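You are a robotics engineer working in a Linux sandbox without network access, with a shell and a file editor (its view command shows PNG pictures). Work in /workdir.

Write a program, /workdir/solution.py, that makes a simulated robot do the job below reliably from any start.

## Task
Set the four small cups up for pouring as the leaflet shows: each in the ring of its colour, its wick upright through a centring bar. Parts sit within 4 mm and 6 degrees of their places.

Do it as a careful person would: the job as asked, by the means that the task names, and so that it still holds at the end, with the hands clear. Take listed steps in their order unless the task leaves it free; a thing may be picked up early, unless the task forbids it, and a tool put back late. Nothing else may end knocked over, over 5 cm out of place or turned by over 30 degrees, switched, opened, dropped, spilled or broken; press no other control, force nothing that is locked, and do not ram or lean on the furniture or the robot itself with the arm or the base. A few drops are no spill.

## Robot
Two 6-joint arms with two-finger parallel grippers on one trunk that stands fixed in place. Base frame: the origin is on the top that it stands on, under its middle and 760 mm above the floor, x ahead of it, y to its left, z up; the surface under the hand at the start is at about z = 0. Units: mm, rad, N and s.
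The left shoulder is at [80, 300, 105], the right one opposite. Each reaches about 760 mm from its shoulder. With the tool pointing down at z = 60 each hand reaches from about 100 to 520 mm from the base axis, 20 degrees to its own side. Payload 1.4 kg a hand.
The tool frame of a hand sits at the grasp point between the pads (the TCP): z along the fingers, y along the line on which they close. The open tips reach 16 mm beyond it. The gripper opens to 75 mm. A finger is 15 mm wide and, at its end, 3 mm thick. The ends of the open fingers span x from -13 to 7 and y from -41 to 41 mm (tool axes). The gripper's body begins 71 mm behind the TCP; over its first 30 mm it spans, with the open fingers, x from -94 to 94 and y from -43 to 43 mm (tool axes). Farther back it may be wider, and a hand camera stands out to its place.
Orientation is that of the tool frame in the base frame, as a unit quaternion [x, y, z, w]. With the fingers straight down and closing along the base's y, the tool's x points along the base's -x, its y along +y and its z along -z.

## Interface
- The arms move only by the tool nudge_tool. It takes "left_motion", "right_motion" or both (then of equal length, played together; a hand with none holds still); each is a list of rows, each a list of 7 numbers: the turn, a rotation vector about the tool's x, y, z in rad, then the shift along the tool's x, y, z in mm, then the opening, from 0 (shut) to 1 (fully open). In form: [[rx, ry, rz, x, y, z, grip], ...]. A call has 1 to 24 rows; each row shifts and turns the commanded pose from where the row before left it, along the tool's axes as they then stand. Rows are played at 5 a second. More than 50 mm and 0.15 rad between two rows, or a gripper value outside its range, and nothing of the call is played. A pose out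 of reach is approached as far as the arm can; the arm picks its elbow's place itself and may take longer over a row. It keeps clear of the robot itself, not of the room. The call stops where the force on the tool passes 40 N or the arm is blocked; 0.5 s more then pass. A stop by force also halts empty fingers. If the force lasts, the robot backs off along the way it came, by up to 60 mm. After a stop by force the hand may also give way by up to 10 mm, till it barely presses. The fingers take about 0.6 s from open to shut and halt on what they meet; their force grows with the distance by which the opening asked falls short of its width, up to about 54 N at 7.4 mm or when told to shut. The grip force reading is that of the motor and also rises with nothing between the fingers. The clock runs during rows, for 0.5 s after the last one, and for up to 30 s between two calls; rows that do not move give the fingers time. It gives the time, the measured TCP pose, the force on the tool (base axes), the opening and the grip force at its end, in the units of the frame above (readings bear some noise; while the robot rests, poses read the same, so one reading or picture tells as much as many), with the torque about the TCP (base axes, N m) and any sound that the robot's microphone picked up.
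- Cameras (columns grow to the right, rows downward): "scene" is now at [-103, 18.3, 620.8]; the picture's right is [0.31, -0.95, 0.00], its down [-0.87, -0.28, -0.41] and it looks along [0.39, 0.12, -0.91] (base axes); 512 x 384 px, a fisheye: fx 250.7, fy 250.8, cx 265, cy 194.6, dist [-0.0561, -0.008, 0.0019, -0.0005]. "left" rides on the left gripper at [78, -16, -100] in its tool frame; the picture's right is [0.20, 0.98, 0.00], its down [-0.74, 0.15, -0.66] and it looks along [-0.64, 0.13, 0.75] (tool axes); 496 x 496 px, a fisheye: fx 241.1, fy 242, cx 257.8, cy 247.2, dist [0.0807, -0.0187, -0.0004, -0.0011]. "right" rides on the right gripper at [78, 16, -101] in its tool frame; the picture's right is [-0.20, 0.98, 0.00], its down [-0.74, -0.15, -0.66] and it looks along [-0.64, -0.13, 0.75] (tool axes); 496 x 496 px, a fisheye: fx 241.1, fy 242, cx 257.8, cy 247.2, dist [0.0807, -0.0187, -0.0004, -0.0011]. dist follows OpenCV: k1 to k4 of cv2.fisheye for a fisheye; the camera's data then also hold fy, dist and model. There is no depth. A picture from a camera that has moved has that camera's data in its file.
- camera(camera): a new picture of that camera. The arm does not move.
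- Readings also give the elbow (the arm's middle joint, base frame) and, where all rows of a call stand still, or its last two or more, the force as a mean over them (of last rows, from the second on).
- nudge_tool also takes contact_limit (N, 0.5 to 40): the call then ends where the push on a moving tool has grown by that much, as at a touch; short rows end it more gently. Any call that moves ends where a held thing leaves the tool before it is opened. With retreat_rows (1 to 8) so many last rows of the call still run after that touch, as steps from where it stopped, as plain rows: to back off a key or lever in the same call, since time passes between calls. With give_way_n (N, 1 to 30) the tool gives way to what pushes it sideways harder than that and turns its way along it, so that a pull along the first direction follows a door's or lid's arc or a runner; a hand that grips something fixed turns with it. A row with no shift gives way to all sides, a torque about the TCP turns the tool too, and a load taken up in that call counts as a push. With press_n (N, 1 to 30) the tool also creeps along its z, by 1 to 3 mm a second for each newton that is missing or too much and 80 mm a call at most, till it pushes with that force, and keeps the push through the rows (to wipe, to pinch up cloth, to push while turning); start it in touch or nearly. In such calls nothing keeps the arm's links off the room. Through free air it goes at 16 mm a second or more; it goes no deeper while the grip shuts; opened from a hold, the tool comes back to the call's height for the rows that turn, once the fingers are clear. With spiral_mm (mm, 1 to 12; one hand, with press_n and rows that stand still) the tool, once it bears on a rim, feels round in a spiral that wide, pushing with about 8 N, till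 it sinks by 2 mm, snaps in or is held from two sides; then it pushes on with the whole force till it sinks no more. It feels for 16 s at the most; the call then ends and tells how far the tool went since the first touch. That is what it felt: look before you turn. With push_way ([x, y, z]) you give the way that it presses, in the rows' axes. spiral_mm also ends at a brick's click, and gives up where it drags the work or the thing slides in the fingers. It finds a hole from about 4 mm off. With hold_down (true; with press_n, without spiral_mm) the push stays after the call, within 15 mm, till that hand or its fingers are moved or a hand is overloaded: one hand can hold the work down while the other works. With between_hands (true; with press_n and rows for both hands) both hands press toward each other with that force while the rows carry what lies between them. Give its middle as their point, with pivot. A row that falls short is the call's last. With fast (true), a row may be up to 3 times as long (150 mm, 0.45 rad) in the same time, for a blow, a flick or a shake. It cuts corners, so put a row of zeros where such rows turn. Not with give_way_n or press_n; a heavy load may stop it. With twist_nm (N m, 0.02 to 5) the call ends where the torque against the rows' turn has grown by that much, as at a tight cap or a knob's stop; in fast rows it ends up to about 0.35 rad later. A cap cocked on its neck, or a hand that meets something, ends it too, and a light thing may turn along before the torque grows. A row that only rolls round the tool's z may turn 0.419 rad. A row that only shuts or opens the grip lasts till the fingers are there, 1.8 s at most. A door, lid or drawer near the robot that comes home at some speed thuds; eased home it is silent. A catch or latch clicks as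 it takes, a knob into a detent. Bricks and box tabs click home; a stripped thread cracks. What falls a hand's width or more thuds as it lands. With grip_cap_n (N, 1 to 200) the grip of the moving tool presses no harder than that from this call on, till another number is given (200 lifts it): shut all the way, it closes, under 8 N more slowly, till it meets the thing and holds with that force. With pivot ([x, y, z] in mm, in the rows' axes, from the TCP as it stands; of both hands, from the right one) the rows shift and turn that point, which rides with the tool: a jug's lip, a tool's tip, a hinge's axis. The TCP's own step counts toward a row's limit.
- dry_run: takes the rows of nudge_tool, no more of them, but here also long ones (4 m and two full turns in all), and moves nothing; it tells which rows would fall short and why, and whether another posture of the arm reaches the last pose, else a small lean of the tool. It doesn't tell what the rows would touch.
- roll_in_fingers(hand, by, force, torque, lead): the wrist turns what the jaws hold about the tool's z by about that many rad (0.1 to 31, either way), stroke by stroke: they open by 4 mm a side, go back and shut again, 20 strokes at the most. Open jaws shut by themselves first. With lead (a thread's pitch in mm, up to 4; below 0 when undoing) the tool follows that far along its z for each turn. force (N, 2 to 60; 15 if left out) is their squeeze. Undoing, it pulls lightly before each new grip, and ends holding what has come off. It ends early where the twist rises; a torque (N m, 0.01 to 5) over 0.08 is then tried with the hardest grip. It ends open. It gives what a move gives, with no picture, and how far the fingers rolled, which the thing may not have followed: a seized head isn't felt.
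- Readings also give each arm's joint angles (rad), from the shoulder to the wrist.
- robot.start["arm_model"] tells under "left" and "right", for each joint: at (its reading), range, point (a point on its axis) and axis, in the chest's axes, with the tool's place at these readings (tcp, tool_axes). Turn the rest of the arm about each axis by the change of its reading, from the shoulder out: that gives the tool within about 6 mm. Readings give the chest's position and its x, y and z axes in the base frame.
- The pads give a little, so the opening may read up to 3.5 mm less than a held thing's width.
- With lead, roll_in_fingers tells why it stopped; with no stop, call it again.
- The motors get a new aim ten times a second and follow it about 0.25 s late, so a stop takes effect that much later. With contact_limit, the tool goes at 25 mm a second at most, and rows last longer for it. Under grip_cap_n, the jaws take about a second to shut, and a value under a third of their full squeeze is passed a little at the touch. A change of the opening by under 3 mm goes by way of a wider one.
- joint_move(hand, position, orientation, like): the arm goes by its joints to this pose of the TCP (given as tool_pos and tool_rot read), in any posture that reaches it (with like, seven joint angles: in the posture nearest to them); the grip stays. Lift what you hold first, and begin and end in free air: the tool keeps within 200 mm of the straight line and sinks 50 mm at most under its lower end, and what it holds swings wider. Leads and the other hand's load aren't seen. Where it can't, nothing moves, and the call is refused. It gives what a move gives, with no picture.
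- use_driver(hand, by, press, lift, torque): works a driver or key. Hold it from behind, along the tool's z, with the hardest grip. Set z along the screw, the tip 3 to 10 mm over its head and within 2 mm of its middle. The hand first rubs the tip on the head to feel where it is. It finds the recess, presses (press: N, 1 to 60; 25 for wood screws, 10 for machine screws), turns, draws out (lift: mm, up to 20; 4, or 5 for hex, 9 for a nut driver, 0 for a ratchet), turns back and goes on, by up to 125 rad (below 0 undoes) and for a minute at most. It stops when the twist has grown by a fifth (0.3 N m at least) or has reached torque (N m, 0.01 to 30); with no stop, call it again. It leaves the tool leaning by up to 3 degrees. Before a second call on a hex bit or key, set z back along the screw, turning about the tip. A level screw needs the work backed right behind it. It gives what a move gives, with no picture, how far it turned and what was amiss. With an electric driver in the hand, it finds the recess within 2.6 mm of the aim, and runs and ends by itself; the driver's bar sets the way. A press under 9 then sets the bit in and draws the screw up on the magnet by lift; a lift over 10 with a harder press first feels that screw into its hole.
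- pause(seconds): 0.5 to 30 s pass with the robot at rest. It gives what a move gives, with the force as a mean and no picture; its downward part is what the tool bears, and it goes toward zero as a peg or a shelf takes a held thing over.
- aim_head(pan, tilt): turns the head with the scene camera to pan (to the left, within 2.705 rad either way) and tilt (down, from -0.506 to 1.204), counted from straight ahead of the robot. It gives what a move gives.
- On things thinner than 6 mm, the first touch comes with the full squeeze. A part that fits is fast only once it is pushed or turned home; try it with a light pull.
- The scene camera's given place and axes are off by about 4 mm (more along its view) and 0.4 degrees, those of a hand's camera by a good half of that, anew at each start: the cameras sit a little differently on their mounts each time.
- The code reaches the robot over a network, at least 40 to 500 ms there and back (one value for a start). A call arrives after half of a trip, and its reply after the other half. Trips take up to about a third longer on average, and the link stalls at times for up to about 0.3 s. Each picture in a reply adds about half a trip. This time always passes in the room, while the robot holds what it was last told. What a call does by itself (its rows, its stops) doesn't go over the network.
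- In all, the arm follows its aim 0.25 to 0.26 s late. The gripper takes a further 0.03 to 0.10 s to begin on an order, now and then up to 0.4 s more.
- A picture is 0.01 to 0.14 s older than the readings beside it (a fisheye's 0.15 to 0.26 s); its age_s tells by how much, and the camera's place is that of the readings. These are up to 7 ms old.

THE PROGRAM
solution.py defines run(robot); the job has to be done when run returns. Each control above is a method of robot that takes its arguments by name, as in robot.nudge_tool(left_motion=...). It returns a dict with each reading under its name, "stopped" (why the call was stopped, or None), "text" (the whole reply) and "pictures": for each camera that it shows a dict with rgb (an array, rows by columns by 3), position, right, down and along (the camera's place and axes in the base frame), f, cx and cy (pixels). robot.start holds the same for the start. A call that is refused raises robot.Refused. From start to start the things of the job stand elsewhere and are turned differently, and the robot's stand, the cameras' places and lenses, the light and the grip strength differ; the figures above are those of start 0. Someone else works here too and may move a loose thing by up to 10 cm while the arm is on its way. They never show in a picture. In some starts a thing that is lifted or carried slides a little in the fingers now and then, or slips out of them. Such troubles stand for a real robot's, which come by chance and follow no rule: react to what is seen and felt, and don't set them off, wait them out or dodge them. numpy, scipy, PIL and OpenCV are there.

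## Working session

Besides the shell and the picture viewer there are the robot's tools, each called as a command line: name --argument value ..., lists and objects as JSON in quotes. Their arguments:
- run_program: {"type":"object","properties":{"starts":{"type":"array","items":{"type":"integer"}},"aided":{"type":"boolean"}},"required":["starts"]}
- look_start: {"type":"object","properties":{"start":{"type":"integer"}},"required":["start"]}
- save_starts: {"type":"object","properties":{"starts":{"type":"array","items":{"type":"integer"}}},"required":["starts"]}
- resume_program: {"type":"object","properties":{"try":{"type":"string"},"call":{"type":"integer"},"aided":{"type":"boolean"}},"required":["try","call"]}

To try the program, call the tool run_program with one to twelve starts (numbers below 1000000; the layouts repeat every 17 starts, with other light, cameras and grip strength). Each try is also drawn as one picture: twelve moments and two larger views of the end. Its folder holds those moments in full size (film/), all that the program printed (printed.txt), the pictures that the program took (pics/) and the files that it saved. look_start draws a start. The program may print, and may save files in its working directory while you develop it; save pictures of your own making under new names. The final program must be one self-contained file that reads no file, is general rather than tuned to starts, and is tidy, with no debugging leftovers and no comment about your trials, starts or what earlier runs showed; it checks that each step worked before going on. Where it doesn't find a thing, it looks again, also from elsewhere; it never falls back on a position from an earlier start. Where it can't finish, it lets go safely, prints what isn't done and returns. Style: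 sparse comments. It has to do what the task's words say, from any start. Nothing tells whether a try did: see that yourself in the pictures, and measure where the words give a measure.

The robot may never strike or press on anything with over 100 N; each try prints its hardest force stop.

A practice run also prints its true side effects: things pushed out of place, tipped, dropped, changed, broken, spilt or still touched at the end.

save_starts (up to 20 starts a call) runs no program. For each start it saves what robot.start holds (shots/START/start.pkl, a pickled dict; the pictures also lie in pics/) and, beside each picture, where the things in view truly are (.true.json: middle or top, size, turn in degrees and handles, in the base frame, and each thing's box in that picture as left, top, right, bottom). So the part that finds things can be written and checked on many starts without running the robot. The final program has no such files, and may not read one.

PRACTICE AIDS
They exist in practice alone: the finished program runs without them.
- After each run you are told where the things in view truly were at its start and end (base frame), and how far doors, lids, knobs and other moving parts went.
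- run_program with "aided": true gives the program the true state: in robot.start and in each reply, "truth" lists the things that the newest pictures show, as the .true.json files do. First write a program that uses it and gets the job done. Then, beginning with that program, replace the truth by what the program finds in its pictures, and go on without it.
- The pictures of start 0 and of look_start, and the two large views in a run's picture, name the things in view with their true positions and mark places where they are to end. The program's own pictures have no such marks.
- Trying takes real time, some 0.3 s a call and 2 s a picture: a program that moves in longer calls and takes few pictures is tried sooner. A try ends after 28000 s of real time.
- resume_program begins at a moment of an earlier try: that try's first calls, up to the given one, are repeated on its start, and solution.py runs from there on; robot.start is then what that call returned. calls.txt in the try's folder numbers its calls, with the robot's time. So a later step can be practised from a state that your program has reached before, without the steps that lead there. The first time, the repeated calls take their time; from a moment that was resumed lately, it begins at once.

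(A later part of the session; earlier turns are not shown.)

```bash
cd /workdir; sed -n 1,430p solution.py
```

```text
"""Sets four casting cups up for pouring: cups into their rings, then wicks, then centring bars."""
from collections import namedtuple
from contextlib import suppress
from copy import copy
from itertools import product

import cv2
import numpy as np
from scipy.ndimage import gaussian_filter1d
from scipy.optimize import least_squares
from scipy.spatial.transform import Rotation

HANDS = ("left", "right")
SIDE = {"left": 1, "right": -1}
JOINTS = [0, 1, 3, 4, 5, 6]
X, Y, Z = np.eye(3)

# Sizes in mm. The jig's frame lies on its top, with x from the orange ring to the blue one.
RINGS = {"orange": (-1, 1), "blue": (1, 1), "green": (-1, -1), "pink": (1, -1)}
RING_STEP, RING_R, JIG_HALF, JIG_TOP, POCKET, POCKET_R = 47.0, 35.8, 95.0, 28.0, 18.0, 24.6
RIM_R, RIM_Z = 25.0, 1.1
BOARD_HALF, BOARD_TOP = np.array([100.0, 130.0]), 9.0
CUP_H, CUP_FOOT, CUP_MOUTH, CUP_BEAD, CUP_FLOOR = 62.0, 21.0, 29.4, 1.2, 4.0
WICK_H, WICK_R, TAB_R = 85.5, 1.4, 10.0
BAR_L, BAR_W, BAR_H, BOSS_L, BOSS_H, HOLE_R, FUNNEL_R = 37.8, 7.8, 10.7, 23.9, 3.1, 2.5, 5.5


# ---------------------------------------------------------------- geometry

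def unit(v):
    v = np.asarray(v, float)
    return v / (np.linalg.norm(v, axis=-1, keepdims=True) + 1e-12)


def dot(a, b):
    return (a * b).sum(-1)


def pose(rot=(0, 0, 0), pos=(0, 0, 0)):
    """Transforms from rotation vectors and positions; both broadcast."""
    rot, pos = np.broadcast_arrays(np.asarray(rot, float), np.asarray(pos, float))
    T = np.zeros(rot.shape[:-1] + (4, 4))
    T[..., :3, :3] = Rotation.from_rotvec(rot.reshape(-1, 3).copy()).as_matrix().reshape(rot.shape + (3,))
    T[..., :3, 3] = pos
    T[..., 3, 3] = 1
    return T


def shift(pos):
    T = np.zeros(np.shape(pos)[:-1] + (4, 4)) + np.eye(4)
    T[..., :3, 3] = pos
    return T


def turn(axis, degrees):
    return pose(np.radians(degrees)[..., None] * np.asarray(axis, float))


def about(point, T):
    return shift(point) @ T @ shift(-np.asarray(point))


def from_axes(axes, pos):
    u, _, v = np.linalg.svd(np.array(axes, float).T)
    T = shift(pos)
    T[:3, :3] = u @ v
    return T


def inv(T):
    return np.linalg.inv(T)


def rotvec(T):
    return Rotation.from_matrix(T[..., :3, :3]).as_rotvec()


def spin(T, v):
    return np.asarray(v, float) @ np.swapaxes(T[..., :3, :3], -1, -2)


def apply(T, P):
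    P = np.asarray(P, float)
    return spin(T, P) + (T[..., :3, 3] if P.ndim == 1 else T[..., None, :3, 3])


def angle(a, b):
    return np.degrees(np.arccos(np.clip(dot(unit(a), unit(b)), -1, 1)))


def heading(v):
    return np.degrees(np.arctan2(v[..., 1], v[..., 0]))


def align(a, b):
    """The least rotation that takes direction a to direction b."""
    return turn(unit(np.cross(a, b) + 1e-9 * X), angle(a, b))


def gap(P, start, end):
    """Distances of points from a line segment."""
    run = np.subtract(end, start)
    return np.linalg.norm(P - start - np.clip(dot(P - start, run) / dot(run, run), 0, 1)[..., None] * run, axis=-1)


def circle(n):
    a = (np.arange(n) + 0.5) * 2 * np.pi / n
    return np.c_[np.cos(a), np.sin(a), np.zeros(n)]


def grid(*axes):
    return np.stack(np.meshgrid(*axes, indexing="ij"), -1).reshape(-1, len(axes)).astype(float)


def ramp(v, low, high):
    return np.clip((v - low) / (high - low), 0, 1)


def tool_pose(pos, yaw, pitch, roll=0.0):
    """Fingers down, then leaning forward by pitch with the camera behind them."""
    return shift(pos) @ turn(Z, yaw) @ turn(Y, 180 - np.asarray(pitch, float)) @ turn(Z, roll)


class Chain:
    """One arm's kinematics: a vertical joint, three level ones, then the wrist's yaw and roll."""

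    def __init__(self, start, hand):
        model = start["arm_model"][hand]
        chest = from_axes(start["chest axes"], start["chest position"])
        self.limits = np.array(model["range"])[JOINTS]
        self.zero = np.array(model["at"])[JOINTS]
        self.point = apply(chest, np.array(model["point"])[JOINTS])
        self.axis = unit(spin(chest, np.array(model["axis"])[JOINTS]))
        self.tool = chest @ from_axes(model["tool_axes"], model["tcp"])
        level = np.array([0, 0, np.pi / 2, 0, np.pi / 2, 0])
        self.tool, self.point, self.axis = self.links(level)
        self.zero = level
        self.base = self.point[0] * [1, 1, 0]
        self.wrist = np.array([self.point[4, 0], self.point[4, 1], self.point[5, 2]])

    def links(self, q):
        """The tool's pose, and a point and the axis of each joint."""
        steps = pose((np.asarray(q) - self.zero)[..., None] * self.axis)
        steps[..., :3, 3] = self.point - (steps[..., :3, :3] @ self.point[..., None])[..., 0]
        T = np.broadcast_to(np.eye(4), steps.shape[:-3] + (4, 4))
        points, axes = [], []
        for j in range(6):
            points.append(apply(T, self.point[j]))
            axes.append(spin(T, self.axis[j]))
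            T = T @ steps[..., j, :, :]
        return T @ self.tool, np.stack(points, -2), np.stack(axes, -2)

    def forward(self, q):
        return self.links(q)[0]

    def inverse(self, T):
        """Joint angles for tool poses, elbow up; NaN where a pose is out of reach."""
        T = T @ inv(self.tool)
        wrist = apply(T, self.wrist) - self.base
        yaw = np.arctan2(wrist[..., 1], wrist[..., 0])
        local = pose(-yaw[..., None] * Z) @ T
        ahead = local[..., :3, 0]
        pitch = np.arctan2(-ahead[..., 2], ahead[..., 0])
        pitch = np.where(pitch < -np.pi / 2, pitch + 2 * np.pi, pitch)
        swing = np.arcsin(np.clip(ahead[..., 1], -1, 1))
        rest = pose(-swing[..., None] * Z) @ pose(-pitch[..., None] * Y) @ local
        roll = np.arctan2(rest[..., 2, 1], rest[..., 1, 1])
        flat = [complex(p[0] - self.base[0], p[2]) for p in (*self.point[1:4], self.wrist)]
        upper, fore, hand = np.diff(flat)
        goal = np.hypot(wrist[..., 0], wrist[..., 1]) + 1j * wrist[..., 2] - flat[0] - hand * np.exp(-1j * pitch)
        cos = (abs(goal) ** 2 + abs(upper) ** 2 - abs(fore) ** 2) / (2 * abs(goal) * abs(upper))
        lift = np.angle(goal) + np.arccos(np.where(abs(cos) < 0.9999, cos, np.nan))
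        lean = np.angle(upper) - lift
        bend = np.angle(fore) - np.angle(goal - abs(upper) * np.exp(1j * lift))
        sense = np.sign(self.axis[range(6), [2, 1, 1, 1, 2, 0]])
        q = np.stack([yaw, lean, bend - lean, pitch - bend, swing, roll], -1)
        return self.zero + sense * ((q + np.pi) % (2 * np.pi) - np.pi)

    def margin(self, q):
        return np.nan_to_num(np.minimum(q - self.limits[:, 0], self.limits[:, 1] - q).min(-1), nan=-1.0)


# The hand cameras' mounts; by joint, the lead that a command needs over friction, bare and under load,
# and the share of that lead by which the drive gives.
MOUNTS = {"left": pose([-0.5991, -0.4881, 1.3039], [78.2, -16.2, -100.3]),
          "right": pose([-0.5147, -0.6330, 1.6901], [78.2, 16.2, -100.3])}
LEAD = np.array([[9, 4, 2, 24, 16, 17], [0, 25, 26, 15, 15, 0]]) / 1000
GIVE = np.array([-0.33, -0.04, -0.02, -0.05, -0.16, -0.1])
FULL = 75.0

# What the robot keeps apart: balls on the left hand (tool frame, with radii), and rods for the mast and its foot.
BALLS = np.array([[5, 42, 10, 4], [-13, 33, -24, 27], [-78, 49, -64, 20], [3, 64, -61, 6], [-84, 22, -91, 22]])
BALLS = np.vstack([BALLS, BALLS * [1, -1, 1, 1], [[-44, 0, -110, 36], [-42, 0, -174, 36], [83, -20, -116, 17]]])
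MAST = [((36, 0, 0), (-195, 0, 600), 22), ((0, 0, 0), (0, 0, 23), 54)]
CAUTION = 10


def box(low, high, step):
    """Points on the faces of a box."""
    P = grid(*[np.linspace(a, b, int(np.ceil((b - a) / step)) + 1) for a, b in zip(low, high)])
    return P[((P == low) | (P == high)).any(1)]


def hand_parts(hand, width):
    """Convex parts of a hand in its tool frame: two fingers, body, wrist and camera."""
    levels = np.array([16, 11, 6, 0, -7, -14, -22, -30, -38, -46, -54, -62.0])
    backs = np.interp(-levels, [-16, -6, 36, 62], [-3, -13, -47, -92])
    thick = np.interp(-levels, [-16, 14, 55], [3, 7, 24])
    finger = np.vstack([box((b, width / 2, z), (7, width / 2 + t, z), 9) for z, b, t in zip(levels, backs, thick)])
    wrist = np.vstack([circle(16) * 36 + [-44, 0, z] for z in range(-110, -230, -16)])
    camera = box((64, -31, -128), (96, -1, -94), 11) * [1, SIDE[hand], 1]
    return [finger, finger * [1, -1, 1], box((-94, -45, -101), (10, 45, -68), 14), wrist, camera]


# ---------------------------------------------------------------- pictures

class View:
    """A fisheye picture, its camera's pose, its colour maps and the pixels that nothing known hides."""

    def __init__(self, picture, T):
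        self.T = T
        self.holes = []
        self.focal = np.array([picture["f"], picture["fy"]])
        self.middle = np.array([picture["cx"], picture["cy"]])
        self.lens = np.r_[picture["dist"][::-1], 1]
        self.rgb = cv2.GaussianBlur(picture["rgb"].astype(np.float32), (0, 0), 0.5)
        light = self.rgb.mean(-1)
        self.open = cv2.erode(np.float32(cv2.blur(light, (9, 9)) > 6), np.ones((15, 15)))
        red, green, blue = cv2.split(self.rgb / (3 * light[..., None] + 30))
        a, b = red - green, green - blue
        around = cv2.medianBlur(np.uint8(light), 9).astype(np.float32)
        pale = ramp(-np.hypot(a, b), -0.07, -0.035)
        white = pale * ramp(light / (np.percentile(light[self.open > 0], 70) + 1), 0.35, 0.65)
        self.maps = {
            "green": ramp(b - a, 0.12, 0.22) * ramp(-a, 0, 0.04) * ramp(a + b, 0, 0.04),
            "orange": ramp(b, 0.125, 0.19) * ramp(a, -0.02, 0.02),
            "pink": ramp(a - b, 0.035, 0.08) * ramp(-b, -0.01, 0.015) * ramp(a, 0, 0.03) * ramp(-a, -0.26, -0.21),
            "blue": ramp(-a, 0.075, 0.13) * ramp(-b, 0, 0.03) * ramp(b - a, 0.01, 0.04),
            "pale": pale,
            "white": np.float32(white),
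            "slate": ramp(-a - b, -0.04, 0.03),
            "wood": 16 * b,
            "wood spots": 16 * (b - cv2.blur(b, (25, 25))) * (a > 0) * (b > 0.06),
            "thin": 6 * white * np.abs(light - around) / (around + 20),
            "shade": -2 * np.log(light + 15),
        }

    @property
    def eye(self):
        return self.T[:3, 3]

    def project(self, P):
        c = (P - self.eye) @ self.T[:3, :3]
        r = np.hypot(c[..., 0], c[..., 1]) + 1e-9
        t = np.arctan2(r, c[..., 2])
        t *= np.polyval(self.lens, np.minimum(t * t, 2))
        return self.middle + self.focal * c[..., :2] * (t / r)[..., None]

    def rays(self, uv):
        d = (uv - self.middle) / self.focal
        r = t = np.linalg.norm(d, axis=-1, keepdims=True) + 1e-9
        for _ in range(8):
            t = r / np.polyval(self.lens, t * t)
        return spin(self.T, np.concatenate([d * np.sin(t) / r, np.cos(t)], -1))

    def on_level(self, uv, z):
        rays = self.rays(uv)
        return self.eye + rays * ((z - self.eye[2]) / np.minimum(rays[..., 2], -0.02))[..., None]

    def sample(self, image, uv):
        image = self.maps[image] if isinstance(image, str) else image
        n = uv.size // 2
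        table = np.resize(np.float32(uv), (n // 1024 + 1, 1024, 2))
        values = cv2.remap(image, table, None, cv2.INTER_LINEAR)
        return values.reshape((-1,) + image.shape[2:])[:n].reshape(uv.shape[:-1] + image.shape[2:])

    def probe(self, image, P):
        """An image's values at points in the room, and whether the points are in sight."""
        uv = self.project(P)
        return self.sample(image, uv), self.sample(self.open, uv) * ~self.buried(P)

    def buried(self, P):
        """Whether points lie so deep in a round hole that its rim hides them."""
        hidden = np.zeros(P.shape[:-1], bool)
        for middle, radius in self.holes:
            depth = middle[2] - P[..., 2:]
            crossing = P + (self.eye - P) * depth / (self.eye[2] - P[..., 2:])
            hidden |= ((depth[..., 0] > 0) & (np.linalg.norm((P - middle)[..., :2], axis=-1) < radius + 0.5)
                       & (np.linalg.norm(crossing - middle, axis=-1) > radius - 1.5))
        return hidden

    def seen_from(self, T):
        view = copy(self)
        view.T = T
        return view

    def narrowed(self, share):
        """This view as if the room were widened along y, so that what is pressed to that share looks whole."""
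        T = self.T.copy()
        T[1] *= [share, share, share, 1 / share]
        return self.seen_from(T)

    def without(self, parts, margin=2):
        """This view with the outlines of convex parts blanked."""
        view = copy(self)
        view.open = self.open.copy()
        for P in parts:
            P = P[(P - self.eye) @ self.T[:3, 2] > 5]
            if len(P) > 2:
                outline = cv2.convexHull(np.int32(np.round(self.project(P))))
                cv2.fillConvexPoly(view.open, outline, 0)
                cv2.polylines(view.open, [outline], True, 0, 2 * margin)
        return view


def ridge(middle, left, right):
    """How far a colour stands out from both of its neighbours, as a share of their brightness."""
    return np.sqrt(np.maximum(dot(middle - left, middle - right), 0)) / ((left + right).mean(-1) / 2 + 25)


def find_edges(view, P, along, out, cue, reach):
    """For points on a model's edges: the picture's matching edge point, the normal and a weight."""
    uv = view.project(P)
    tangent = unit(view.project(P + 0.1 * along) - uv)
    normal = tangent[:, ::-1] * [1, -1]
    normal *= np.where(dot(view.project(P + 0.1 * out) - uv, normal) < 0, -1, 1)[:, None]
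    steps = np.arange(-reach - 5, reach + 5.1, 0.5)
    line = uv[:, None] + steps[:, None] * normal[:, None]
    rgb = sum(view.sample(view.rgb, line + k * tangent[:, None]) for k in (-1, 0, 1)) / 3
    if cue == "ridge":
        half = np.clip(WICK_R * view.focal[0] / np.linalg.norm(P - view.eye, axis=1).mean(), 0.5, 3)
        rgb = gaussian_filter1d(rgb, half, axis=1)
        gap = int(2 * half + 3.5)
        response = strength = ridge(rgb, np.roll(rgb, gap, 1), np.roll(rgb, -gap, 1))
    else:
        response = np.linalg.norm(gaussian_filter1d(rgb, 1.3, axis=1, order=1), axis=-1)
        strength = 5 * response / (rgb.mean((1, 2))[:, None] + 25)
    strength = strength / (strength + 0.08)
    if cue in view.maps:
        value = view.sample(cue, line)
        strength = strength * ramp(np.roll(value, 4, 1) - np.roll(value, -4, 1), 0.03, 0.35)
    before, after = np.roll(response, 1, 1), np.roll(response, -1, 1)
    clear = view.sample(view.open, line) > 0.9
    strength = strength * (response >= before) * (response > after) * (np.abs(steps) <= reach) * clear
    pick = np.arange(len(P)), np.argmax(strength * np.exp(-(steps / reach) ** 2), 1)
    fine = 0.25 * (before - after)[pick] / np.minimum((before + after - 2 * response)[pick], -1e-6)
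    seen = clear[:, len(steps) // 2]
    return uv + normal * (steps[pick[1]] + np.clip(fine, -0.3, 0.3))[:, None], normal, strength[pick] * seen, seen


Fit = namedtuple("Fit", "T support seen information")


def fit_edges(sights, T, slack, pivot=None, reaches=(6, 4, 3, 2, 2)):
    """Fits a pose to edges in pictures.

    sights lists (thing, its pose in the fitted frame, view); slack is T's spread in mm and in degrees about pivot.
    """
    pivot = apply(T, sights[0][0].middle) if pivot is None else pivot
    scale = np.r_[slack[:3], np.radians(slack[3:])]

    def moved(x):
        return about(pivot, pose((x * scale)[..., 3:], (x * scale)[..., :3])) @ T

    x = np.zeros(6)
    for reach in reaches:
        matches = []
        for thing, seat, view in sights:
            now = moved(x) @ seat
            for P, along, out, cue, weight in thing.edges(apply(inv(now), view.eye)):
                bare = ~view.buried(apply(now, P))
                if bare.any():
                    along, out = (spin(now, np.broadcast_to(v, P.shape)[bare]) for v in (along, out))
                    uv, normal, *rates = find_edges(view, apply(now, P[bare]), along, out, cue, reach)
                    weights = weight * np.linalg.norm(np.cross(along, unit(apply(now, P[bare]) - view.eye)), axis=1)
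                    matches.append((view, apply(seat, P[bare]), uv, normal, weights * np.array([*rates, bare[bare]])))
        if not matches:
            return Fit(T, 0.0, 0.0, np.zeros((6, 6)))
        strength, seen, weights = np.hstack([match[-1] for match in matches])
        for _ in range(3):
            tries = moved(x + np.vstack([np.zeros(6), 1e-3 * np.eye(6)]))
            errors = np.hstack([dot(view.project(apply(tries, P)) - uv, normal) for view, P, uv, normal, _ in matches])
            J = (errors[1:] - errors[0]) / 1e-3
            trust = strength / (1 + (errors[0] / (0.5 * reach)) ** 2) ** 2 / (0.35 * reach) ** 2
            information = (J * trust) @ J.T + np.eye(6)
            x = x - np.linalg.solve(information, (J * trust) @ errors[0] + x)
    support = (strength * np.exp(-errors[0] ** 2)).sum() / (seen.sum() + 1e-6)
    return Fit(moved(x), support, seen.sum() / weights.sum(), information / np.outer(scale, scale))


def fit_one(thing, views, T, slack, **options):
    return fit_edges([(thing, np.eye(4), view) for view in views], T, slack, **options)


def climb(thing, views, T, spread, rng, settle=lambda T: T, keep=120, rounds=9):
    """Improves the most promising of many poses by random steps; returns them best first, with scores."""
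    def rate(T):
        return sum(thing.score(view, T) for view in views) / len(views) + thing.likelihood(T)

    T = T[np.argsort(-rate(T))[:keep]]
    for k in range(rounds):
        x = rng.normal(size=(len(T), 24, 6)) * (rng.random((len(T), 24, 6)) < 0.6) * spread * 0.78 ** k
        x[:, 0] = 0
        tries = settle(about(apply(T, thing.middle)[:, None], pose(np.radians(x[..., 3:]), x[..., :3])) @ T[:, None])
        scores = rate(tries.reshape(-1, 4, 4)).reshape(len(T), -1)
        T, scores = tries[np.arange(len(T)), scores.argmax(1)], scores.max(1)
    order = np.argsort(-scores)
    return T[order], scores[order]


def propose(thing, view, near, radius, rng, settle, count):
    """Resting poses that put some point of a thing on pixels that look like it."""
    weight = np.clip(view.maps[thing.seed] - 0.25, 0, 0.5) * view.open
    uv = np.argwhere(weight > 0)[:, ::-1]
    close = np.linalg.norm(view.on_level(uv, thing.middle[2])[:, :2] - near[:2], axis=1) < radius + 60
    if not close.any():
        return np.zeros((0, 4, 4))
    chance = weight[weight > 0][close].astype(float)
    uv = rng.choice(uv[close], count, p=chance / chance.sum())
    T = turn(Z, rng.uniform(0, 360, count)) @ rng.choice(thing.rests, count)
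    spots = rng.choice(thing.spots, count)[:, None]
    for _ in range(3):
        P = apply(T, spots)[:, 0]
        T[:, :3, 3] += view.on_level(uv, P[:, 2]) - P
        T = settle(T)
    return T[np.linalg.norm(apply(T, thing.middle)[:, :2] - near[:2], axis=1) < radius]


# ---------------------------------------------------------------- things
```

```bash
cd /workdir; sed -n 430,980p solution.py
```

```text
def grasps_at(point, pitches, contact, price):
    """Tool poses in a thing's frame that put a point of the tool on a point of the thing, and their prices."""
    return tool_pose(point, 0, pitches) @ shift(-np.asarray(contact, float)), np.full(len(pitches), price)


def joined(*tables):
    return tuple(map(np.concatenate, zip(*tables)))


class Thing:
    """A model: middle, hull, resting poses, a coarse score in a picture and edges for a fine fit.

    A loose thing also has:
    turns that leave it the same, and lookalikes that nearly do;
    grasps with prices, skews that closing jaws take up, openings before and after a grip, and the grip's force;
    shifts from which fits of it in the fingers begin;
    its place in a ring, the height to hover over that, and the number and slant of the views that show it there;
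    stays, which are ways to let go of it elsewhere, each with how it then lies, and the berth that they need.
    """
    rests = np.eye(4)[None]
    turns = turn(Z, np.arange(0, 360, 15))
    spread = np.array([4, 4, 0, 8, 8, 10])
    lookalikes, skews, shifts = (), [(np.eye(4), 0)], np.zeros((1, 3))
    sides, slant, berth = 1, 42, 36
    T, sure, vague, ring, tries = None, False, False, None, ()

    @property
    def centre(self):
        return apply(self.T, self.middle)

    @property
    def outline(self):
        return apply(self.T, self.hull)

    def squared(self, T):
        """The pose of a leaning round thing, turned about its own axis until its y is level."""
        return T @ turn(Z, heading(T[2, :2])) if T[2, 2] < 0.995 and len(self.turns) > 2 else T

    def likelihood(self, T):
        up = T[..., 2, None, :3]
        return -0.06 * ramp(angle(up, self.rests[:, 2, :3]).min(-1), 0, 10)

    def doubt(self, view, T):
        """What speaks against a find, besides its score and its edges."""
        return 0


def facing(T, view):
    """Round things turned about their own z so that x points toward the camera, and the camera in that frame."""
    eye = ((view.eye - T[:, :3, 3])[:, None] @ T[:, :3, :3])[:, 0]
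    return T @ turn(Z, heading(eye)), np.c_[np.hypot(eye[:, 0], eye[:, 1]), np.zeros(len(eye)), eye[:, 2]]


class Jig(Thing):
    name, seed, middle, spread = "jig", "green", np.zeros(3), np.array([6, 6, 0, 0, 0, 5])
    rings = {colour: RING_STEP * np.array([*corner, 0]) for colour, corner in RINGS.items()}
    hull = box((-JIG_HALF, -JIG_HALF, -JIG_TOP), (JIG_HALF, JIG_HALF, 0), 64)
    spots = rings["green"] + circle(24) * (RING_R - 4)

    def score(self, view, T):
        found = [view.probe(colour, apply(T, at + circle(12) * (RING_R - 4))) for colour, at in self.rings.items()]
        (inner, seen), (outer, also) = (view.probe("shade", apply(T, np.vstack([at + circle(10) * r for at in self.rings.values()])))
                                        for r in (POCKET_R - 3, POCKET_R + 5))
        pockets = (np.tanh(inner - outer) * seen * also).mean(-1)
        return 0.6 * np.mean([(value * seen).mean(-1) for value, seen in found], 0) + 0.5 * pockets

    def edges(self, eye):
        out, sides = circle(40), np.repeat([X, -X, Y, -Y], 12, 0)
        border = (JIG_HALF - 0.4) * (sides + np.cross(Z, sides) * np.tile(np.linspace(-0.85, 0.85, 12), 4)[:, None])
        groups = [(border - 0.4 * Z, np.cross(Z, sides), sides, None, 0.4)]
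        for colour, at in self.rings.items():
            groups += [(at + out * RING_R, np.cross(Z, out), out if colour in ("orange", "green") else -out, "wood", 1.0),
                       (at + out * RIM_R - RIM_Z * Z, np.cross(Z, out), out, "shade", 0.3)]
        return groups


class Board(Thing):
    name, seed, middle, spread = "board", "slate", np.zeros(3), np.array([15, 15, 0, 0, 0, 8])
    hull = box((*-BOARD_HALF, -BOARD_TOP), (*BOARD_HALF, 0), 70)
    spots = grid(np.linspace(-0.8, 0.8, 5), np.linspace(-0.8, 0.8, 5), [0]) * [*BOARD_HALF, 0]
    out = np.repeat([X, -X, Y, -Y], 14, 0)
    border = (out + np.cross(Z, out) * np.tile(np.linspace(-0.92, 0.92, 14), 4)[:, None]) * [*BOARD_HALF, 0]

    def score(self, view, T):
        inner, seen = view.probe("slate", apply(T, np.vstack([self.border[::2] - 7 * self.out[::2], self.spots])))
        outer, also = view.probe("slate", apply(T, self.border[::2] + 9 * self.out[::2]))
        return ((1.5 * inner - 0.5) * seen).mean(-1) - 0.7 * (outer * also).mean(-1)

    def edges(self, eye):
        return [(self.border, np.cross(Z, self.out), self.out, "slate", 1.0)]


class Cup(Thing):
    middle = CUP_H / 2 * Z
    taper = (CUP_MOUTH - CUP_FOOT) / CUP_H
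    rests = turn(Y, [0, 0, 83, 83, 83, 180, 17, 57])
    hull = np.vstack([circle(20) * r + h * Z for r, h in
                      np.linspace((CUP_FOOT + 0.4, 0), (CUP_MOUTH + 0.4, CUP_H), 4)])
    spots = hull[20:60]
    bead = np.stack([np.roll(circle(24), k, 0) * r + h * Z for k in (0, 1) for r in (CUP_MOUTH - 1, CUP_MOUTH + 1)
                     for h in (CUP_H - 2, CUP_H)], 1)
    grasps, prices = joined(*[grasps_at(height * Z, np.arange(-180, 180, 7.5), [-3, 0, 0], price)
                              for height, price in ((47, 0), (36, 0.4), (22, 1.5))],
                            grasps_at(40 * Z, np.arange(-75, 76, 7.5), [1, 0, 9], 2.5))
    opening, parting, force = FULL, FULL, 1.8
    place, hover = -POCKET * Z, POCKET + 12
    stays = [(R, R) for R in (np.eye(4), *turn(Z, np.arange(0, 360, 45)) @ turn(Y, 83))]
    least_score, least_support, least_merit = 0.25, 0.44, 0.5

    def __init__(self, colour):
        self.colour = self.seed = colour
        self.name = colour + " cup"

    def doubt(self, view, T):
        return 0.25 * ramp(angle(T[:3, 2], Z), 10, 40)

    def wall(self, degrees, height):
        out = spin(turn(Z, degrees), X)
        return out * (CUP_FOOT + self.taper * height)[..., None] + height[..., None] * Z, unit(out - self.taper * Z)

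    def score(self, view, T):
        T, eye = facing(T, view)
        P, normal = self.wall(*grid([-70, -42, -14, 14, 42, 70], [5, 21, 38, 54]).T)
        tint, seen = view.probe(self.colour, apply(T, P))
        wall = np.maximum(dot(unit(eye[:, None] - P), normal), 0) * (tint - 0.45) * seen
        above = eye[:, 2, None, None] > CUP_H / 2
        P = np.vstack([circle(8), circle(3) * 0.4]) * np.where(above, CUP_MOUTH - 4, CUP_FOOT - 4) + above * CUP_H * Z
        pale, seen = view.probe("pale", apply(T, P))
        end = np.abs(unit(eye[:, None] - P)[..., 2]) * (pale - 0.6) * seen
        return 2.5 * wall.mean(-1) + end.mean(-1) * np.where(above[:, 0, 0], 0.9, 0.5)

    def edges(self, eye):
        out = circle(44)
        along = np.cross(Z, out)
        limit = (CUP_FOOT + self.taper * eye[2]) / (np.hypot(*eye[:2]) + 1e-6)
        front = out @ unit(eye * [1, 1, 0]) > limit + 0.08
        back = out @ unit(eye * [1, 1, 0]) < limit - 0.08
        bead = out * CUP_MOUTH + (CUP_H - CUP_BEAD) * Z
        side = unit(np.cross(eye - bead, along))
        side *= np.sign(dot(side, out * np.sign(eye[2] - CUP_H) - front[:, None] * Z))[:, None]
        rim, foot = bead + CUP_BEAD * side, out * CUP_FOOT
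        groups = [(rim[front], along[front], -side[front], self.colour, 1.0),
                  (foot[front], along[front], -Z, self.colour, 0.7)]
        if eye[2] > CUP_H:
            groups.append((rim[~front], along[~front], side[~front], None, 1.0))
        if eye[2] < 0:
            groups.append((foot[back], along[back], out[back], None, 0.7))
        if abs(limit) < 0.8:
            P, normal = self.wall(*grid(heading(eye) + np.degrees(np.arccos(limit)) * np.array([-1, 1]),
                                        np.linspace(4, 50, 9)).T)
            groups.append((P, unit(Z + self.taper * normal), normal, self.colour, 1.0))
        return groups


class Wick(Thing):
    name, seed, middle = "wick", "thin", WICK_H / 2 * Z
    rests = turn(Y, [0, 0, 0, 95.7])
    spots = np.linspace(10, WICK_H, 20)[:, None] * Z
    hull = np.vstack([circle(12) * TAB_R, *[circle(3) * WICK_R + P for P in spots[::-2]]])
    grasps, prices = joined(grasps_at(73 * Z, np.arange(-30, 61, 5), [2, 0, 8], 0),
                            grasps_at(80 * Z, np.arange(-60, 61, 7.5), [2, 0, 11], 1),
                            grasps_at(28 * Z, np.r_[-80:-34:5, 35:81:5], [2, 0, 12.8], 1))
    opening, parting, force = 24, 20, 12
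    sides, slant, berth = 2, 62, 12
    place, hover = (CUP_FLOOR - POCKET) * Z, CUP_H + 8
    stays = [(np.eye(4), np.eye(4))]
    least_score, least_support, least_merit = 0.45, 0.45, 0.92

    def stripes(self, view, T, heights):
        """The colours on the stem and to both sides of it, and whether the stem is in sight."""
        T, eye = facing(T, view)
        gap = (WICK_R + 2.2 * np.linalg.norm(eye, axis=1) / view.focal[0])[:, None, None] * Y
        found = [view.probe(view.rgb, apply(T, heights[:, None] * Z + k * gap)) for k in (0, -1, 1)]
        return [rgb for rgb, _ in found], found[0][1]

    def tab(self, view, T):
        """How well the tab stands out all round."""
        inner, seen = view.probe(view.rgb, apply(T, circle(8) * (TAB_R - 3)))
        outer = view.probe(view.rgb, apply(T, circle(8) * (TAB_R + 3)))[0]
        return np.sort(np.tanh(np.linalg.norm(inner - outer, axis=-1) / (outer.mean(-1) + 25) / 0.2) * seen)[:, :6].mean(-1)

    def doubt(self, view, T):
        (_, left, right), _ = self.stripes(view, T[None], self.spots[:, 2])
        uneven = np.median(np.linalg.norm(left - right, axis=-1) / ((left + right).mean(-1) / 2 + 25))
        stem, tab = (view.probe("white", apply(T, P))[0].mean() for P in (self.spots, circle(10) * (TAB_R - 4)))
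        return 0.5 * (1 - stem) + 0.3 * (1 - tab * ramp(self.tab(view, T[None])[0], 0.35, 0.75) + ramp(uneven, 0.15, 0.4)
                                         + ramp(angle(T[:3, 2], Z), 5, 12) + ramp(np.linalg.norm(T[:3, 3] - view.eye), 330, 500))

    def score(self, view, T):
        colours, seen = self.stripes(view, T, np.r_[np.linspace(12, WICK_H - 2, 12), WICK_H + 5, WICK_H + 9])
        line = (np.tanh(ridge(*colours) / 0.16) - 0.15) * seen
        return 0.8 * line[:, :12].mean(-1) - 0.15 * line[:, 12:].mean(-1) + 0.35 * self.tab(view, facing(T, view)[0])

    def edges(self, eye):
        across, out = unit(np.cross(eye, Z)), circle(24)
        return [(np.linspace(14, WICK_H - 3, 24)[:, None] * Z, Z, across, "ridge", 1.0),
                (WICK_H * Z[None] - unit(eye * [1, 1, 0]) * WICK_R / 2, across, Z, None, 3.0),
                (out * TAB_R + 0.3 * Z, np.cross(Z, out), out, None, 0.6)]


class Stub(Wick):
    """The end of a wick that stands out over its bar."""

    def edges(self, eye):
        stem, tip, _ = super().edges(eye)
        return [(np.linspace(WICK_H - 16, WICK_H - 3, 12)[:, None] * Z, *stem[1:]), tip]


class Bar(Thing):
    name, seed, middle = "bar", "wood spots", np.array([0, 0, 6.0])
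    rests = turn(X, [0, 0, 0, 0, 90, 180])
    spots = grid(np.linspace(-34, 34, 18), [-3, 3], [7])
    profile = np.array([[-BAR_L, 0, BAR_H], [BAR_L, 0, BAR_H], [BAR_L, 0, BOSS_H], [BOSS_L, 0, BOSS_H],
                        [BOSS_L, 0, 0], [-BOSS_L, 0, 0], [-BOSS_L, 0, BOSS_H], [-BAR_L, 0, BOSS_H]])
    hull = np.vstack([grid(np.linspace(-BAR_L, BAR_L, 9), [-BAR_W, BAR_W], [BOSS_H, BAR_H]),
                      grid(np.linspace(-BOSS_L, BOSS_L, 7), [-BAR_W, BAR_W], [0])])
    turns, lookalikes = turn(Z, [0, 180]), about(middle, turn(X, [90, 180, 270]))
    grasps, prices = joined(*[grasps_at([along + 8.5 * np.tan(np.radians(pitch)), 0, 2], [pitch],
                                        [7, 0, 16] if pitch >= 0 else [5.5, 0, 18], price)
                              for pitch in np.arange(-10, 46, 5)
                              for along, price in ((1.5, 0), (-9, 1.2), (15, 1.8), (-23, 2.3), (25, 2.3))])
    edgewise = joined(*[grasps_at([aside - 3, 0, 1], np.arange(0, 41, 8), [7, 0, 16], 0.5 + abs(aside) / 12)
                        for aside in (0, -12, 18)])
    grasps, prices = joined((grasps, prices), *[(shift(6 * Z) @ R @ G, price) for R, (G, price) in zip(
        turn(X, -90) @ turns, [edgewise] * 2)])
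    opening, parting, force = 32, 23, 15
    skews = [(np.eye(4), 0)] + [pair for k in (-1, 1) for pair in (
        (turn(Z, 15 * k), 1.5), (shift(5 * k * Y), 1.5), (about(12 * Z, turn(X, 12 * k)), 4))]
    shifts = grid([-2, 0, 2], [0], [-3, 0])
    place, hover = (CUP_H - POCKET - BOSS_H) * Z, WICK_H + CUP_FLOOR + BOSS_H - CUP_H + 9
    stays = [(R @ turn(X, tip), R) for R in turn(Z, np.arange(0, 360, 30)) for tip in (0, 33)]
    least_score, least_support, least_merit = 0.5, 0.42, 0.9

    def doubt(self, view, T):
        gaudy = np.median(view.probe("orange", apply(T, self.spots))[0])
        return 0.8 * gaudy + 0.3 * (ramp(angle(T[:3, 2], Z), 70, 180) + ramp(np.linalg.norm(T[:3, 3] - view.eye), 330, 500))

    def score(self, view, T):
        eye = unit(((view.eye - apply(T, self.middle))[:, None] @ T[:, :3, :3]))
        across = unit(np.cross(eye, X))
        blur = 1.6 * np.linalg.norm(view.eye - T[:, :3, 3], axis=1)[:, None, None] / view.focal[0] + 0.5
        half = (np.abs(across) @ [0, BAR_W, 4.8])[..., None]
        axis = np.linspace(-32, 32, 8)[:, None] * X + 6.3 * Z
        ends = np.array([[-1], [1]]) * X
        stretch = blur / np.maximum(np.linalg.norm(eye[..., 1:], axis=-1, keepdims=True), 0.3) + 3 * np.abs(eye[..., :1])
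        steps = []
        for P, out, gap in ((axis + across * half, across, blur), (axis - across * half, -across, blur),
                            (ends * BAR_L + 7 * Z, ends, stretch)):
            inner, seen = view.probe("wood", apply(T, P - gap * out))
            outer, also = view.probe("wood", apply(T, P + gap * out))
            steps.append((np.tanh(2 * (inner - outer)) * seen * also).mean(-1))
        face = np.where(eye[..., 2:] > 0, BAR_H, 0) * Z
        shade, seen = view.probe("shade", apply(T, face + np.array([0, -10, 10])[:, None] * X))
        hole = np.tanh(shade[:, 0] - shade[:, 1:].max(-1)) * seen.min(-1) * ramp(np.abs(eye[:, 0, 2]), 0.1, 0.4)
        return 0.2 * (steps[0] + steps[1]) + 0.2 * np.minimum(steps[0], steps[1]) + 0.25 * steps[2] + 0.3 * hole

    def edges(self, eye):
        corners = self.profile
        runs = np.roll(corners, -1, 0) - corners
        normals = unit(np.cross(runs, Y))
        lines = [(corner + k * BAR_W * Y, run, normal, k * Y)
                 for corner, run, normal in zip(corners, runs, normals) for k in (-1, 1)]
        lines += [(corners[i] - BAR_W * Y, 2 * BAR_W * Y, normals[i], normals[i - 1]) for i in (0, 1, 2, 4, 5, 7)]
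        rows = []
        for start, run, first, second in lines:
            count = int(np.ceil(np.linalg.norm(run) / 3.5))
            rows += [(start + run * (i + 0.5) / count, unit(run), first, second) for i in range(count)]
        P, along, first, second = np.swapaxes(rows, 0, 1)
        sight = unit(eye - P)
        way = np.abs(P + np.arange(2, 20, 2)[:, None, None] * sight - BAR_H * Z)
        sunk = (P + np.arange(2, 20, 2)[:, None, None] * sight)[..., 2] < BAR_H
        hidden = (sunk & (way[..., 1] < BAR_W) & (way[..., 0] < BAR_L)
                  & (way[..., 2] < np.where(way[..., 0] < BOSS_L, BAR_H, BAR_H - BOSS_H))).any(0)
        one, two = dot(sight, first), dot(sight, second)
        outline = (one * two < 0) & ~hidden
        crease = (np.minimum(one, two) > 0.2) & ~hidden
        out = circle(14)
        groups = [(P[outline], along[outline], (first + second)[outline], cue, weight) for cue, weight in (("wood", 0.3), (None, 0.7))]
        groups.append((P[crease], along[crease], first[crease], None, 0.3))
        if abs(unit(eye - self.middle)[2]) > 0.25:
            hole, near = out * HOLE_R + BAR_H * Z if eye[2] > 0 else out * FUNNEL_R, out @ unit(eye * [1, 1, 0]) > -0.1
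            groups += [(hole[~near], np.cross(Z, out[~near]), out[~near], "shade", 0.8),
                       (hole[near], np.cross(Z, out[near]), -out[near], "wood", 0.8)]
        return groups


class Fingers(Thing):
    """The outer edges and ends of the open fingers, by which a camera's place on its hand is found."""
    middle = np.zeros(3)
    edge = np.linspace([8.4, 38.6, 13], [8.4, 43.2, -12], 12)
    end = np.array([[5.6, 39.0, 16]])

    def edges(self, eye):
        along = unit(self.edge[-1] - self.edge[0])
        return [group for k in (1, -1) for group in (
            (self.edge * [1, k, 1], along * [1, k, 1], k * Y, "shade", 1.0),
            (self.end * [1, k, 1], Y, Z, "shade", 4.0))]


# ---------------------------------------------------------------- arms

class Setback(Exception):
    """A step did not work; the job goes on from what the cameras show."""


class Arm:
    """An arm whose readings are corrected by a calibration and whose commands run ahead of its friction."""

    def __init__(self, robot, hand):
        self.robot, self.hand = robot, hand
        self.chain = Chain(robot.start, hand)
        self.mount = MOUNTS[hand]
        self.errors = np.array([np.zeros(6), np.zeros(6), GIVE])
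        self.gains = np.array([-np.ones(6), np.ones(6)])
        self.opening = FULL
        self.read(robot.start)
        self.command = self.reading
        self.home = self.chain.inverse(tool_pose(self.chain.base + [20, 250 * SIDE[hand], 215], 85 * SIDE[hand], 20))
        self.other, self.adrift, self.caution = None, False, CAUTION

    def read(self, reply):
        self.reading = np.array(reply[self.hand + "_joint angles"])[JOINTS]
        self.width = reply[self.hand + "_width"]

    def load(self, q):
        T, points, axes = self.chain.links(q)
        return dot(np.cross(apply(T, [-30, 0, -110])[..., None, :] - points, -Z), axes) / 400

    def bend(self, q, errors=None):
        """True joint angles minus the motors' ones: an offset and a sag under the hand's weight."""
        offset, sag, _ = self.errors if errors is None else errors
        return offset + sag * self.load(q)

    def motors_for(self, q):
        return q - self.bend(q - self.bend(q))

    @property
    def motors(self):
        return self.reading + self.errors[2] * (self.command - self.reading)

    @property
    def joints(self):
        return self.motors + self.bend(self.motors)

    @property
    def tool(self):
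        return self.chain.forward(self.joints)

    @property
    def holds(self):
        return self.width > self.opening + 0.7

    def clearance(self, q):
        """How far the hand and wrist stay from the rest of the robot, with the other arm at home."""
        T, points, _ = self.chain.links(q)
        hand = apply(T, BALLS[:, :3] * [1, SIDE[self.hand], 1])
        balls, radii = np.concatenate([hand, points[..., 3:5, :]], -2), np.r_[BALLS[:, 3], 52, 52]
        rods = MAST + [(*self.other.chain.links(self.other.home - self.other.errors[0])[1][1:3], 56)]
        rods += [(arm.chain.base + [0, 73, 35], arm.chain.base + [0, -73, 35], 41) for arm in (self, self.other)]
        own = gap(hand, points[..., 1:2, :], points[..., 2:3, :]) - BALLS[:, 3] - 45
        return np.min([own.min(-1)] + [(gap(balls, a, b) - radii - radius).min(-1) for a, b, radius in rods], 0)

    def solve(self, T):
        """Joint angles for tool poses, and their margin to the limits, a stretched elbow and the robot itself."""
        q = self.chain.inverse(T)
        motors = q - self.errors[0]
        margin = np.array(np.min([self.chain.margin(motors) - 0.04, self.chain.margin(q), np.nan_to_num(q[..., 2]) - 0.42], 0))
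        some = margin > -0.1
        if some.any():
            margin[some] = np.minimum(margin[some], (self.clearance(motors[some]) - self.caution) / 100)
        return q, margin

    def dare(self):
        """For lack of a way, lets the hand come a little nearer to the rest of the robot."""
        self.caution = max(self.caution - 4, 2)

    def knuckle(self, q):
        """Points on the link that carries the wrist's yaw motor."""
        _, points, axes = self.chain.links(q)
        frame = np.stack([np.cross(axes[..., 3, :], axes[..., 4, :]), axes[..., 3, :], axes[..., 4, :]], -2)
        return points[..., 4:5, :] + box((-100, -34, -60), (34, 34, 58), 35) @ frame

    def outline(self, q):
        """Convex parts that cover the whole arm."""
        T, points, _ = self.chain.links(q)
        points[0] = self.chain.base
        ball = 52 * unit(box((-1, -1, -1), (1, 1, 1), 1))
        links = [np.vstack([a + ball, b + ball]) for a, b in zip(points, points[1:])]
        return links + [apply(T, P) for P in hand_parts(self.hand, self.width)]

    def play(self, rows, **options):
        for first in range(0, len(rows), 24):
            try:
                reply = self.robot.nudge_tool(**{self.hand + "_motion": rows[first:first + 24]}, **options)
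            except self.robot.Refused as refusal:
                self.adrift = True
                raise Setback(refusal)
            self.read(reply)
            if reply["stopped"]:
                self.command, self.adrift = self.reading, True
                raise Setback(f"the {self.hand} arm stopped: {reply['stopped']}")
            if "out of reach" in reply["text"]:
                self.command, self.adrift, self.caution = self.reading, True, min(self.caution + 3, 19)
                raise Setback(f"the {self.hand} arm fell short")

    def anchor(self):
        """A stop of either arm leaves the commanded pose unknown; a move to where the hand is settles it."""
        self.command, T = self.reading, self.chain.forward(self.reading)
        with suppress(self.robot.Refused):
            self.read(self.robot.joint_move(hand=self.hand, position=T[:3, 3].tolist(), like=np.insert(self.reading, 2, 0).tolist(),
                                            orientation=Rotation.from_matrix(T[:3, :3]).as_quat().tolist()))
            self.adrift = False

    def grip(self, *openings, **options):
        self.opening = openings[-1]
        self.play([[0] * 6 + [float(opening / FULL)] for opening in openings], **options)

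    def release(self, opening):
        """Opens by small steps at first, so that nothing springs away."""
        steps = self.width + np.array([3.5, 7, 10.5, 15, FULL, FULL])
        self.grip(*np.where(steps < opening - 3.2, steps, max(opening, self.width)))

    def spaced(self, path, step):
        """Joint angles along a path, about step mm apart and closer at its ends."""
        T = self.chain.forward(path)
        lengths = np.maximum(np.linalg.norm(np.diff(T[:, :3, 3], axis=0), axis=1),
                             330 * np.abs(np.diff(path, axis=0)).max(1))
        way = np.r_[0, np.cumsum(lengths + 1e-6)]
        t = np.linspace(0, 1, int(np.ceil(way[-1] / step)) + 1)
        t = 0.4 * t + 0.6 * t * t * (3 - 2 * t)
        return np.stack([np.interp(t * way[-1], way, column) for column in path.T], 1)

    def move(self, *legs, opening=None):
        """Follows legs, each true joint angles and a step in mm a row, slowing between them."""
        if self.adrift:
            self.anchor()
        legs = [leg for leg in legs if len(leg[0])] or [(self.joints, 10)]
        at, lead, commands = self.motors, self.command - self.motors, [self.command]
        for path, step in legs:
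            aims = self.spaced(np.vstack([at, self.motors_for(np.atleast_2d(path))]), step)
            moving = np.ptp(aims, axis=0) > 0.0012
            friction = LEAD[0] + LEAD[1] * np.abs(self.load(aims))
            lead = np.clip(lead, *0.6 * self.gains * friction[0])
            for i, way in enumerate(np.diff(aims, axis=0) * moving):
                lead = np.select([way < 0, way > 0], self.gains * friction[i + 1], lead)
                commands += [at + np.clip(lead, *0.8 * self.gains * friction[0])] * (i == 0) + [aims[i + 1] + lead]
            at = aims[-1]
        self.opening = self.opening if opening is None else opening
        self.command = commands[-1]
        self.play(self.rows(commands + commands[-1:]))
        felt = np.clip((self.command - self.motors) / friction[-1], -1.9, 1.9)
        self.gains += 0.4 * (felt - self.gains) * [way < 0, way > 0]

    def rows(self, commands):
        rows = []
        for a, b in zip(commands, commands[1:]):
            for parts in range(1, 9):
                T = self.chain.forward(np.linspace(a, b, parts + 1))
                D = inv(T[:-1]) @ T[1:]
                steps = np.c_[rotvec(D), D[:, :3, 3], np.full(parts, self.opening / FULL)]
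                if np.linalg.norm(steps[:, :3], axis=1).max() < 0.147 and np.linalg.norm(steps[:, 3:6], axis=1).max() < 49:
                    break
            rows += steps.tolist()
        return rows

    def line(self, target):
        """Joint angles on the straight way to a tool pose."""
        T = self.tool
        t = np.linspace(0, 1, 7)[1:, None]
        way = pose(t * rotvec(target @ inv(T))) @ pose(rotvec(T))
        way[:, :3, 3] = T[:3, 3] + t * (target - T)[:3, 3]
        q, margin = self.solve(way)
        if margin.min() < -0.04:
            raise Setback(f"out of the {self.hand} arm's reach")
        return q

    def miss(self, target, point):
        return apply(self.tool, point) - apply(target, point)

    def aim(self, target, point, tolerance):
        """Small moves until a point of the tool is where the target pose puts it, or rests just above that."""
        for count in range(6):
            if count == 2:
                target = shift(np.clip(self.miss(target, point)[2], 0, 4) * Z) @ target
            if np.linalg.norm(self.miss(target, point) * [1, 1, 0.6]) < tolerance + 0.1 * count:
                return
            self.move((self.line(target), 8))

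    def rise(self, T, heights, way=Z, point=np.zeros(3), aside=0):
        """Joint angles above a tool pose, as far as the arm reaches; where it must, the tool leans out about a point."""
        leans = np.arange(0, 56, 1.5)
        side = np.cross(unit((T[:3, 3] - self.chain.base) * [1, 1, 0]), Z)
        q, margin = self.solve(shift(heights[:, None] * way + aside)[:, None] @ about(apply(T, point), turn(side, leans)) @ T)
        path, lean = [], 0
        for options, fits in zip(q, margin > np.minimum(heights / 600 - 0.02, 0.05)[:, None]):
            if not fits[lean:lean + 8].any():
                break
            lean += np.argmax(fits[lean:])
            path.append(options[lean])
        return np.reshape(path, (-1, 6))

    def ascent(self, T, heights, point=np.zeros(3)):
        """Like rise, but slanting away from the arm's base where the hand would else come too near the arm."""
        out = unit((T[:3, 3] - self.chain.base) * [1, 1, 0])
        paths = [self.rise(T, heights, Z, point, slope * np.maximum(heights - 20, 0)[:, None] * out) for slope in (0, 0.3, 0.6)]
        return max(paths, key=lambda path: min(len(path), np.sum(T[2, 3] + heights < 200)))

    def look(self):
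        view = View(self.robot.camera(camera=self.hand)["pictures"][self.hand], self.tool @ self.mount)
        return view, view.without([apply(self.tool, P) for P in hand_parts(self.hand, self.width)[:4]], 3)


def whitening(fit, eye):
    """Weighs a pose's error, taken in its own frame, by the spread of its fit and the sway of the camera."""
    axes = np.kron(np.eye(2), fit.T[:3, :3])
    sway = 0.0025 * np.vstack([np.cross(np.eye(3), fit.T[:3, 3] - eye).T, np.eye(3)])
    spread = 2 * inv(fit.information) + sway @ sway.T + np.diag([0.3] * 3 + [0] * 3)
    return np.linalg.cholesky(inv(axes.T @ spread @ axes)).T


def calibrate(arms, shots, jig):
    """Fits both arms' errors and the jig's pose to pictures of the jig.

    shots holds for each arm: readings, commands, and the jig's fit in the camera's frame with its whitening.
    """
    spread = np.r_[[0.04] * 6, 0.001, 0.015, 0.015, 0.035, 0.015, 0.005, 0.1, [0.04] * 3, 0.08, 0.08, [0.005] * 3, [0.6] * 3]

    def unpack(x):
        fitted = []
        for arm, v in zip(arms, x[3:].reshape(len(arms), -1) * spread):
            fitted.append((arm.errors + v[:18].reshape(3, 6), about(12 * Z, pose(v[18:21], v[21:])) @ arm.mount))
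        return shift([6 * x[0], 6 * x[1], 0]) @ jig @ turn(Z, 2 * x[2]), fitted

    def residuals(x):
        T, fitted = unpack(x)
        parts = [x]
        for arm, (errors, mount), own in zip(arms, fitted, shots):
            reading, command, seen, whiten = map(np.array, zip(*own))
            q = reading + errors[2] * (command - reading)
            miss = inv(T) @ arm.chain.forward(q + arm.bend(q, errors)) @ mount @ seen
            parts.append((whiten @ np.c_[miss[:, :3, 3], rotvec(miss)][..., None]).ravel())
        return np.concatenate(parts)

    result = least_squares(residuals, np.zeros(3 + len(arms) * len(spread)), loss="soft_l1", f_scale=3)
    jig, fitted = unpack(result.x)
    for arm, (errors, mount) in zip(arms, fitted):
        arm.errors, arm.mount = errors, mount
    return jig
```

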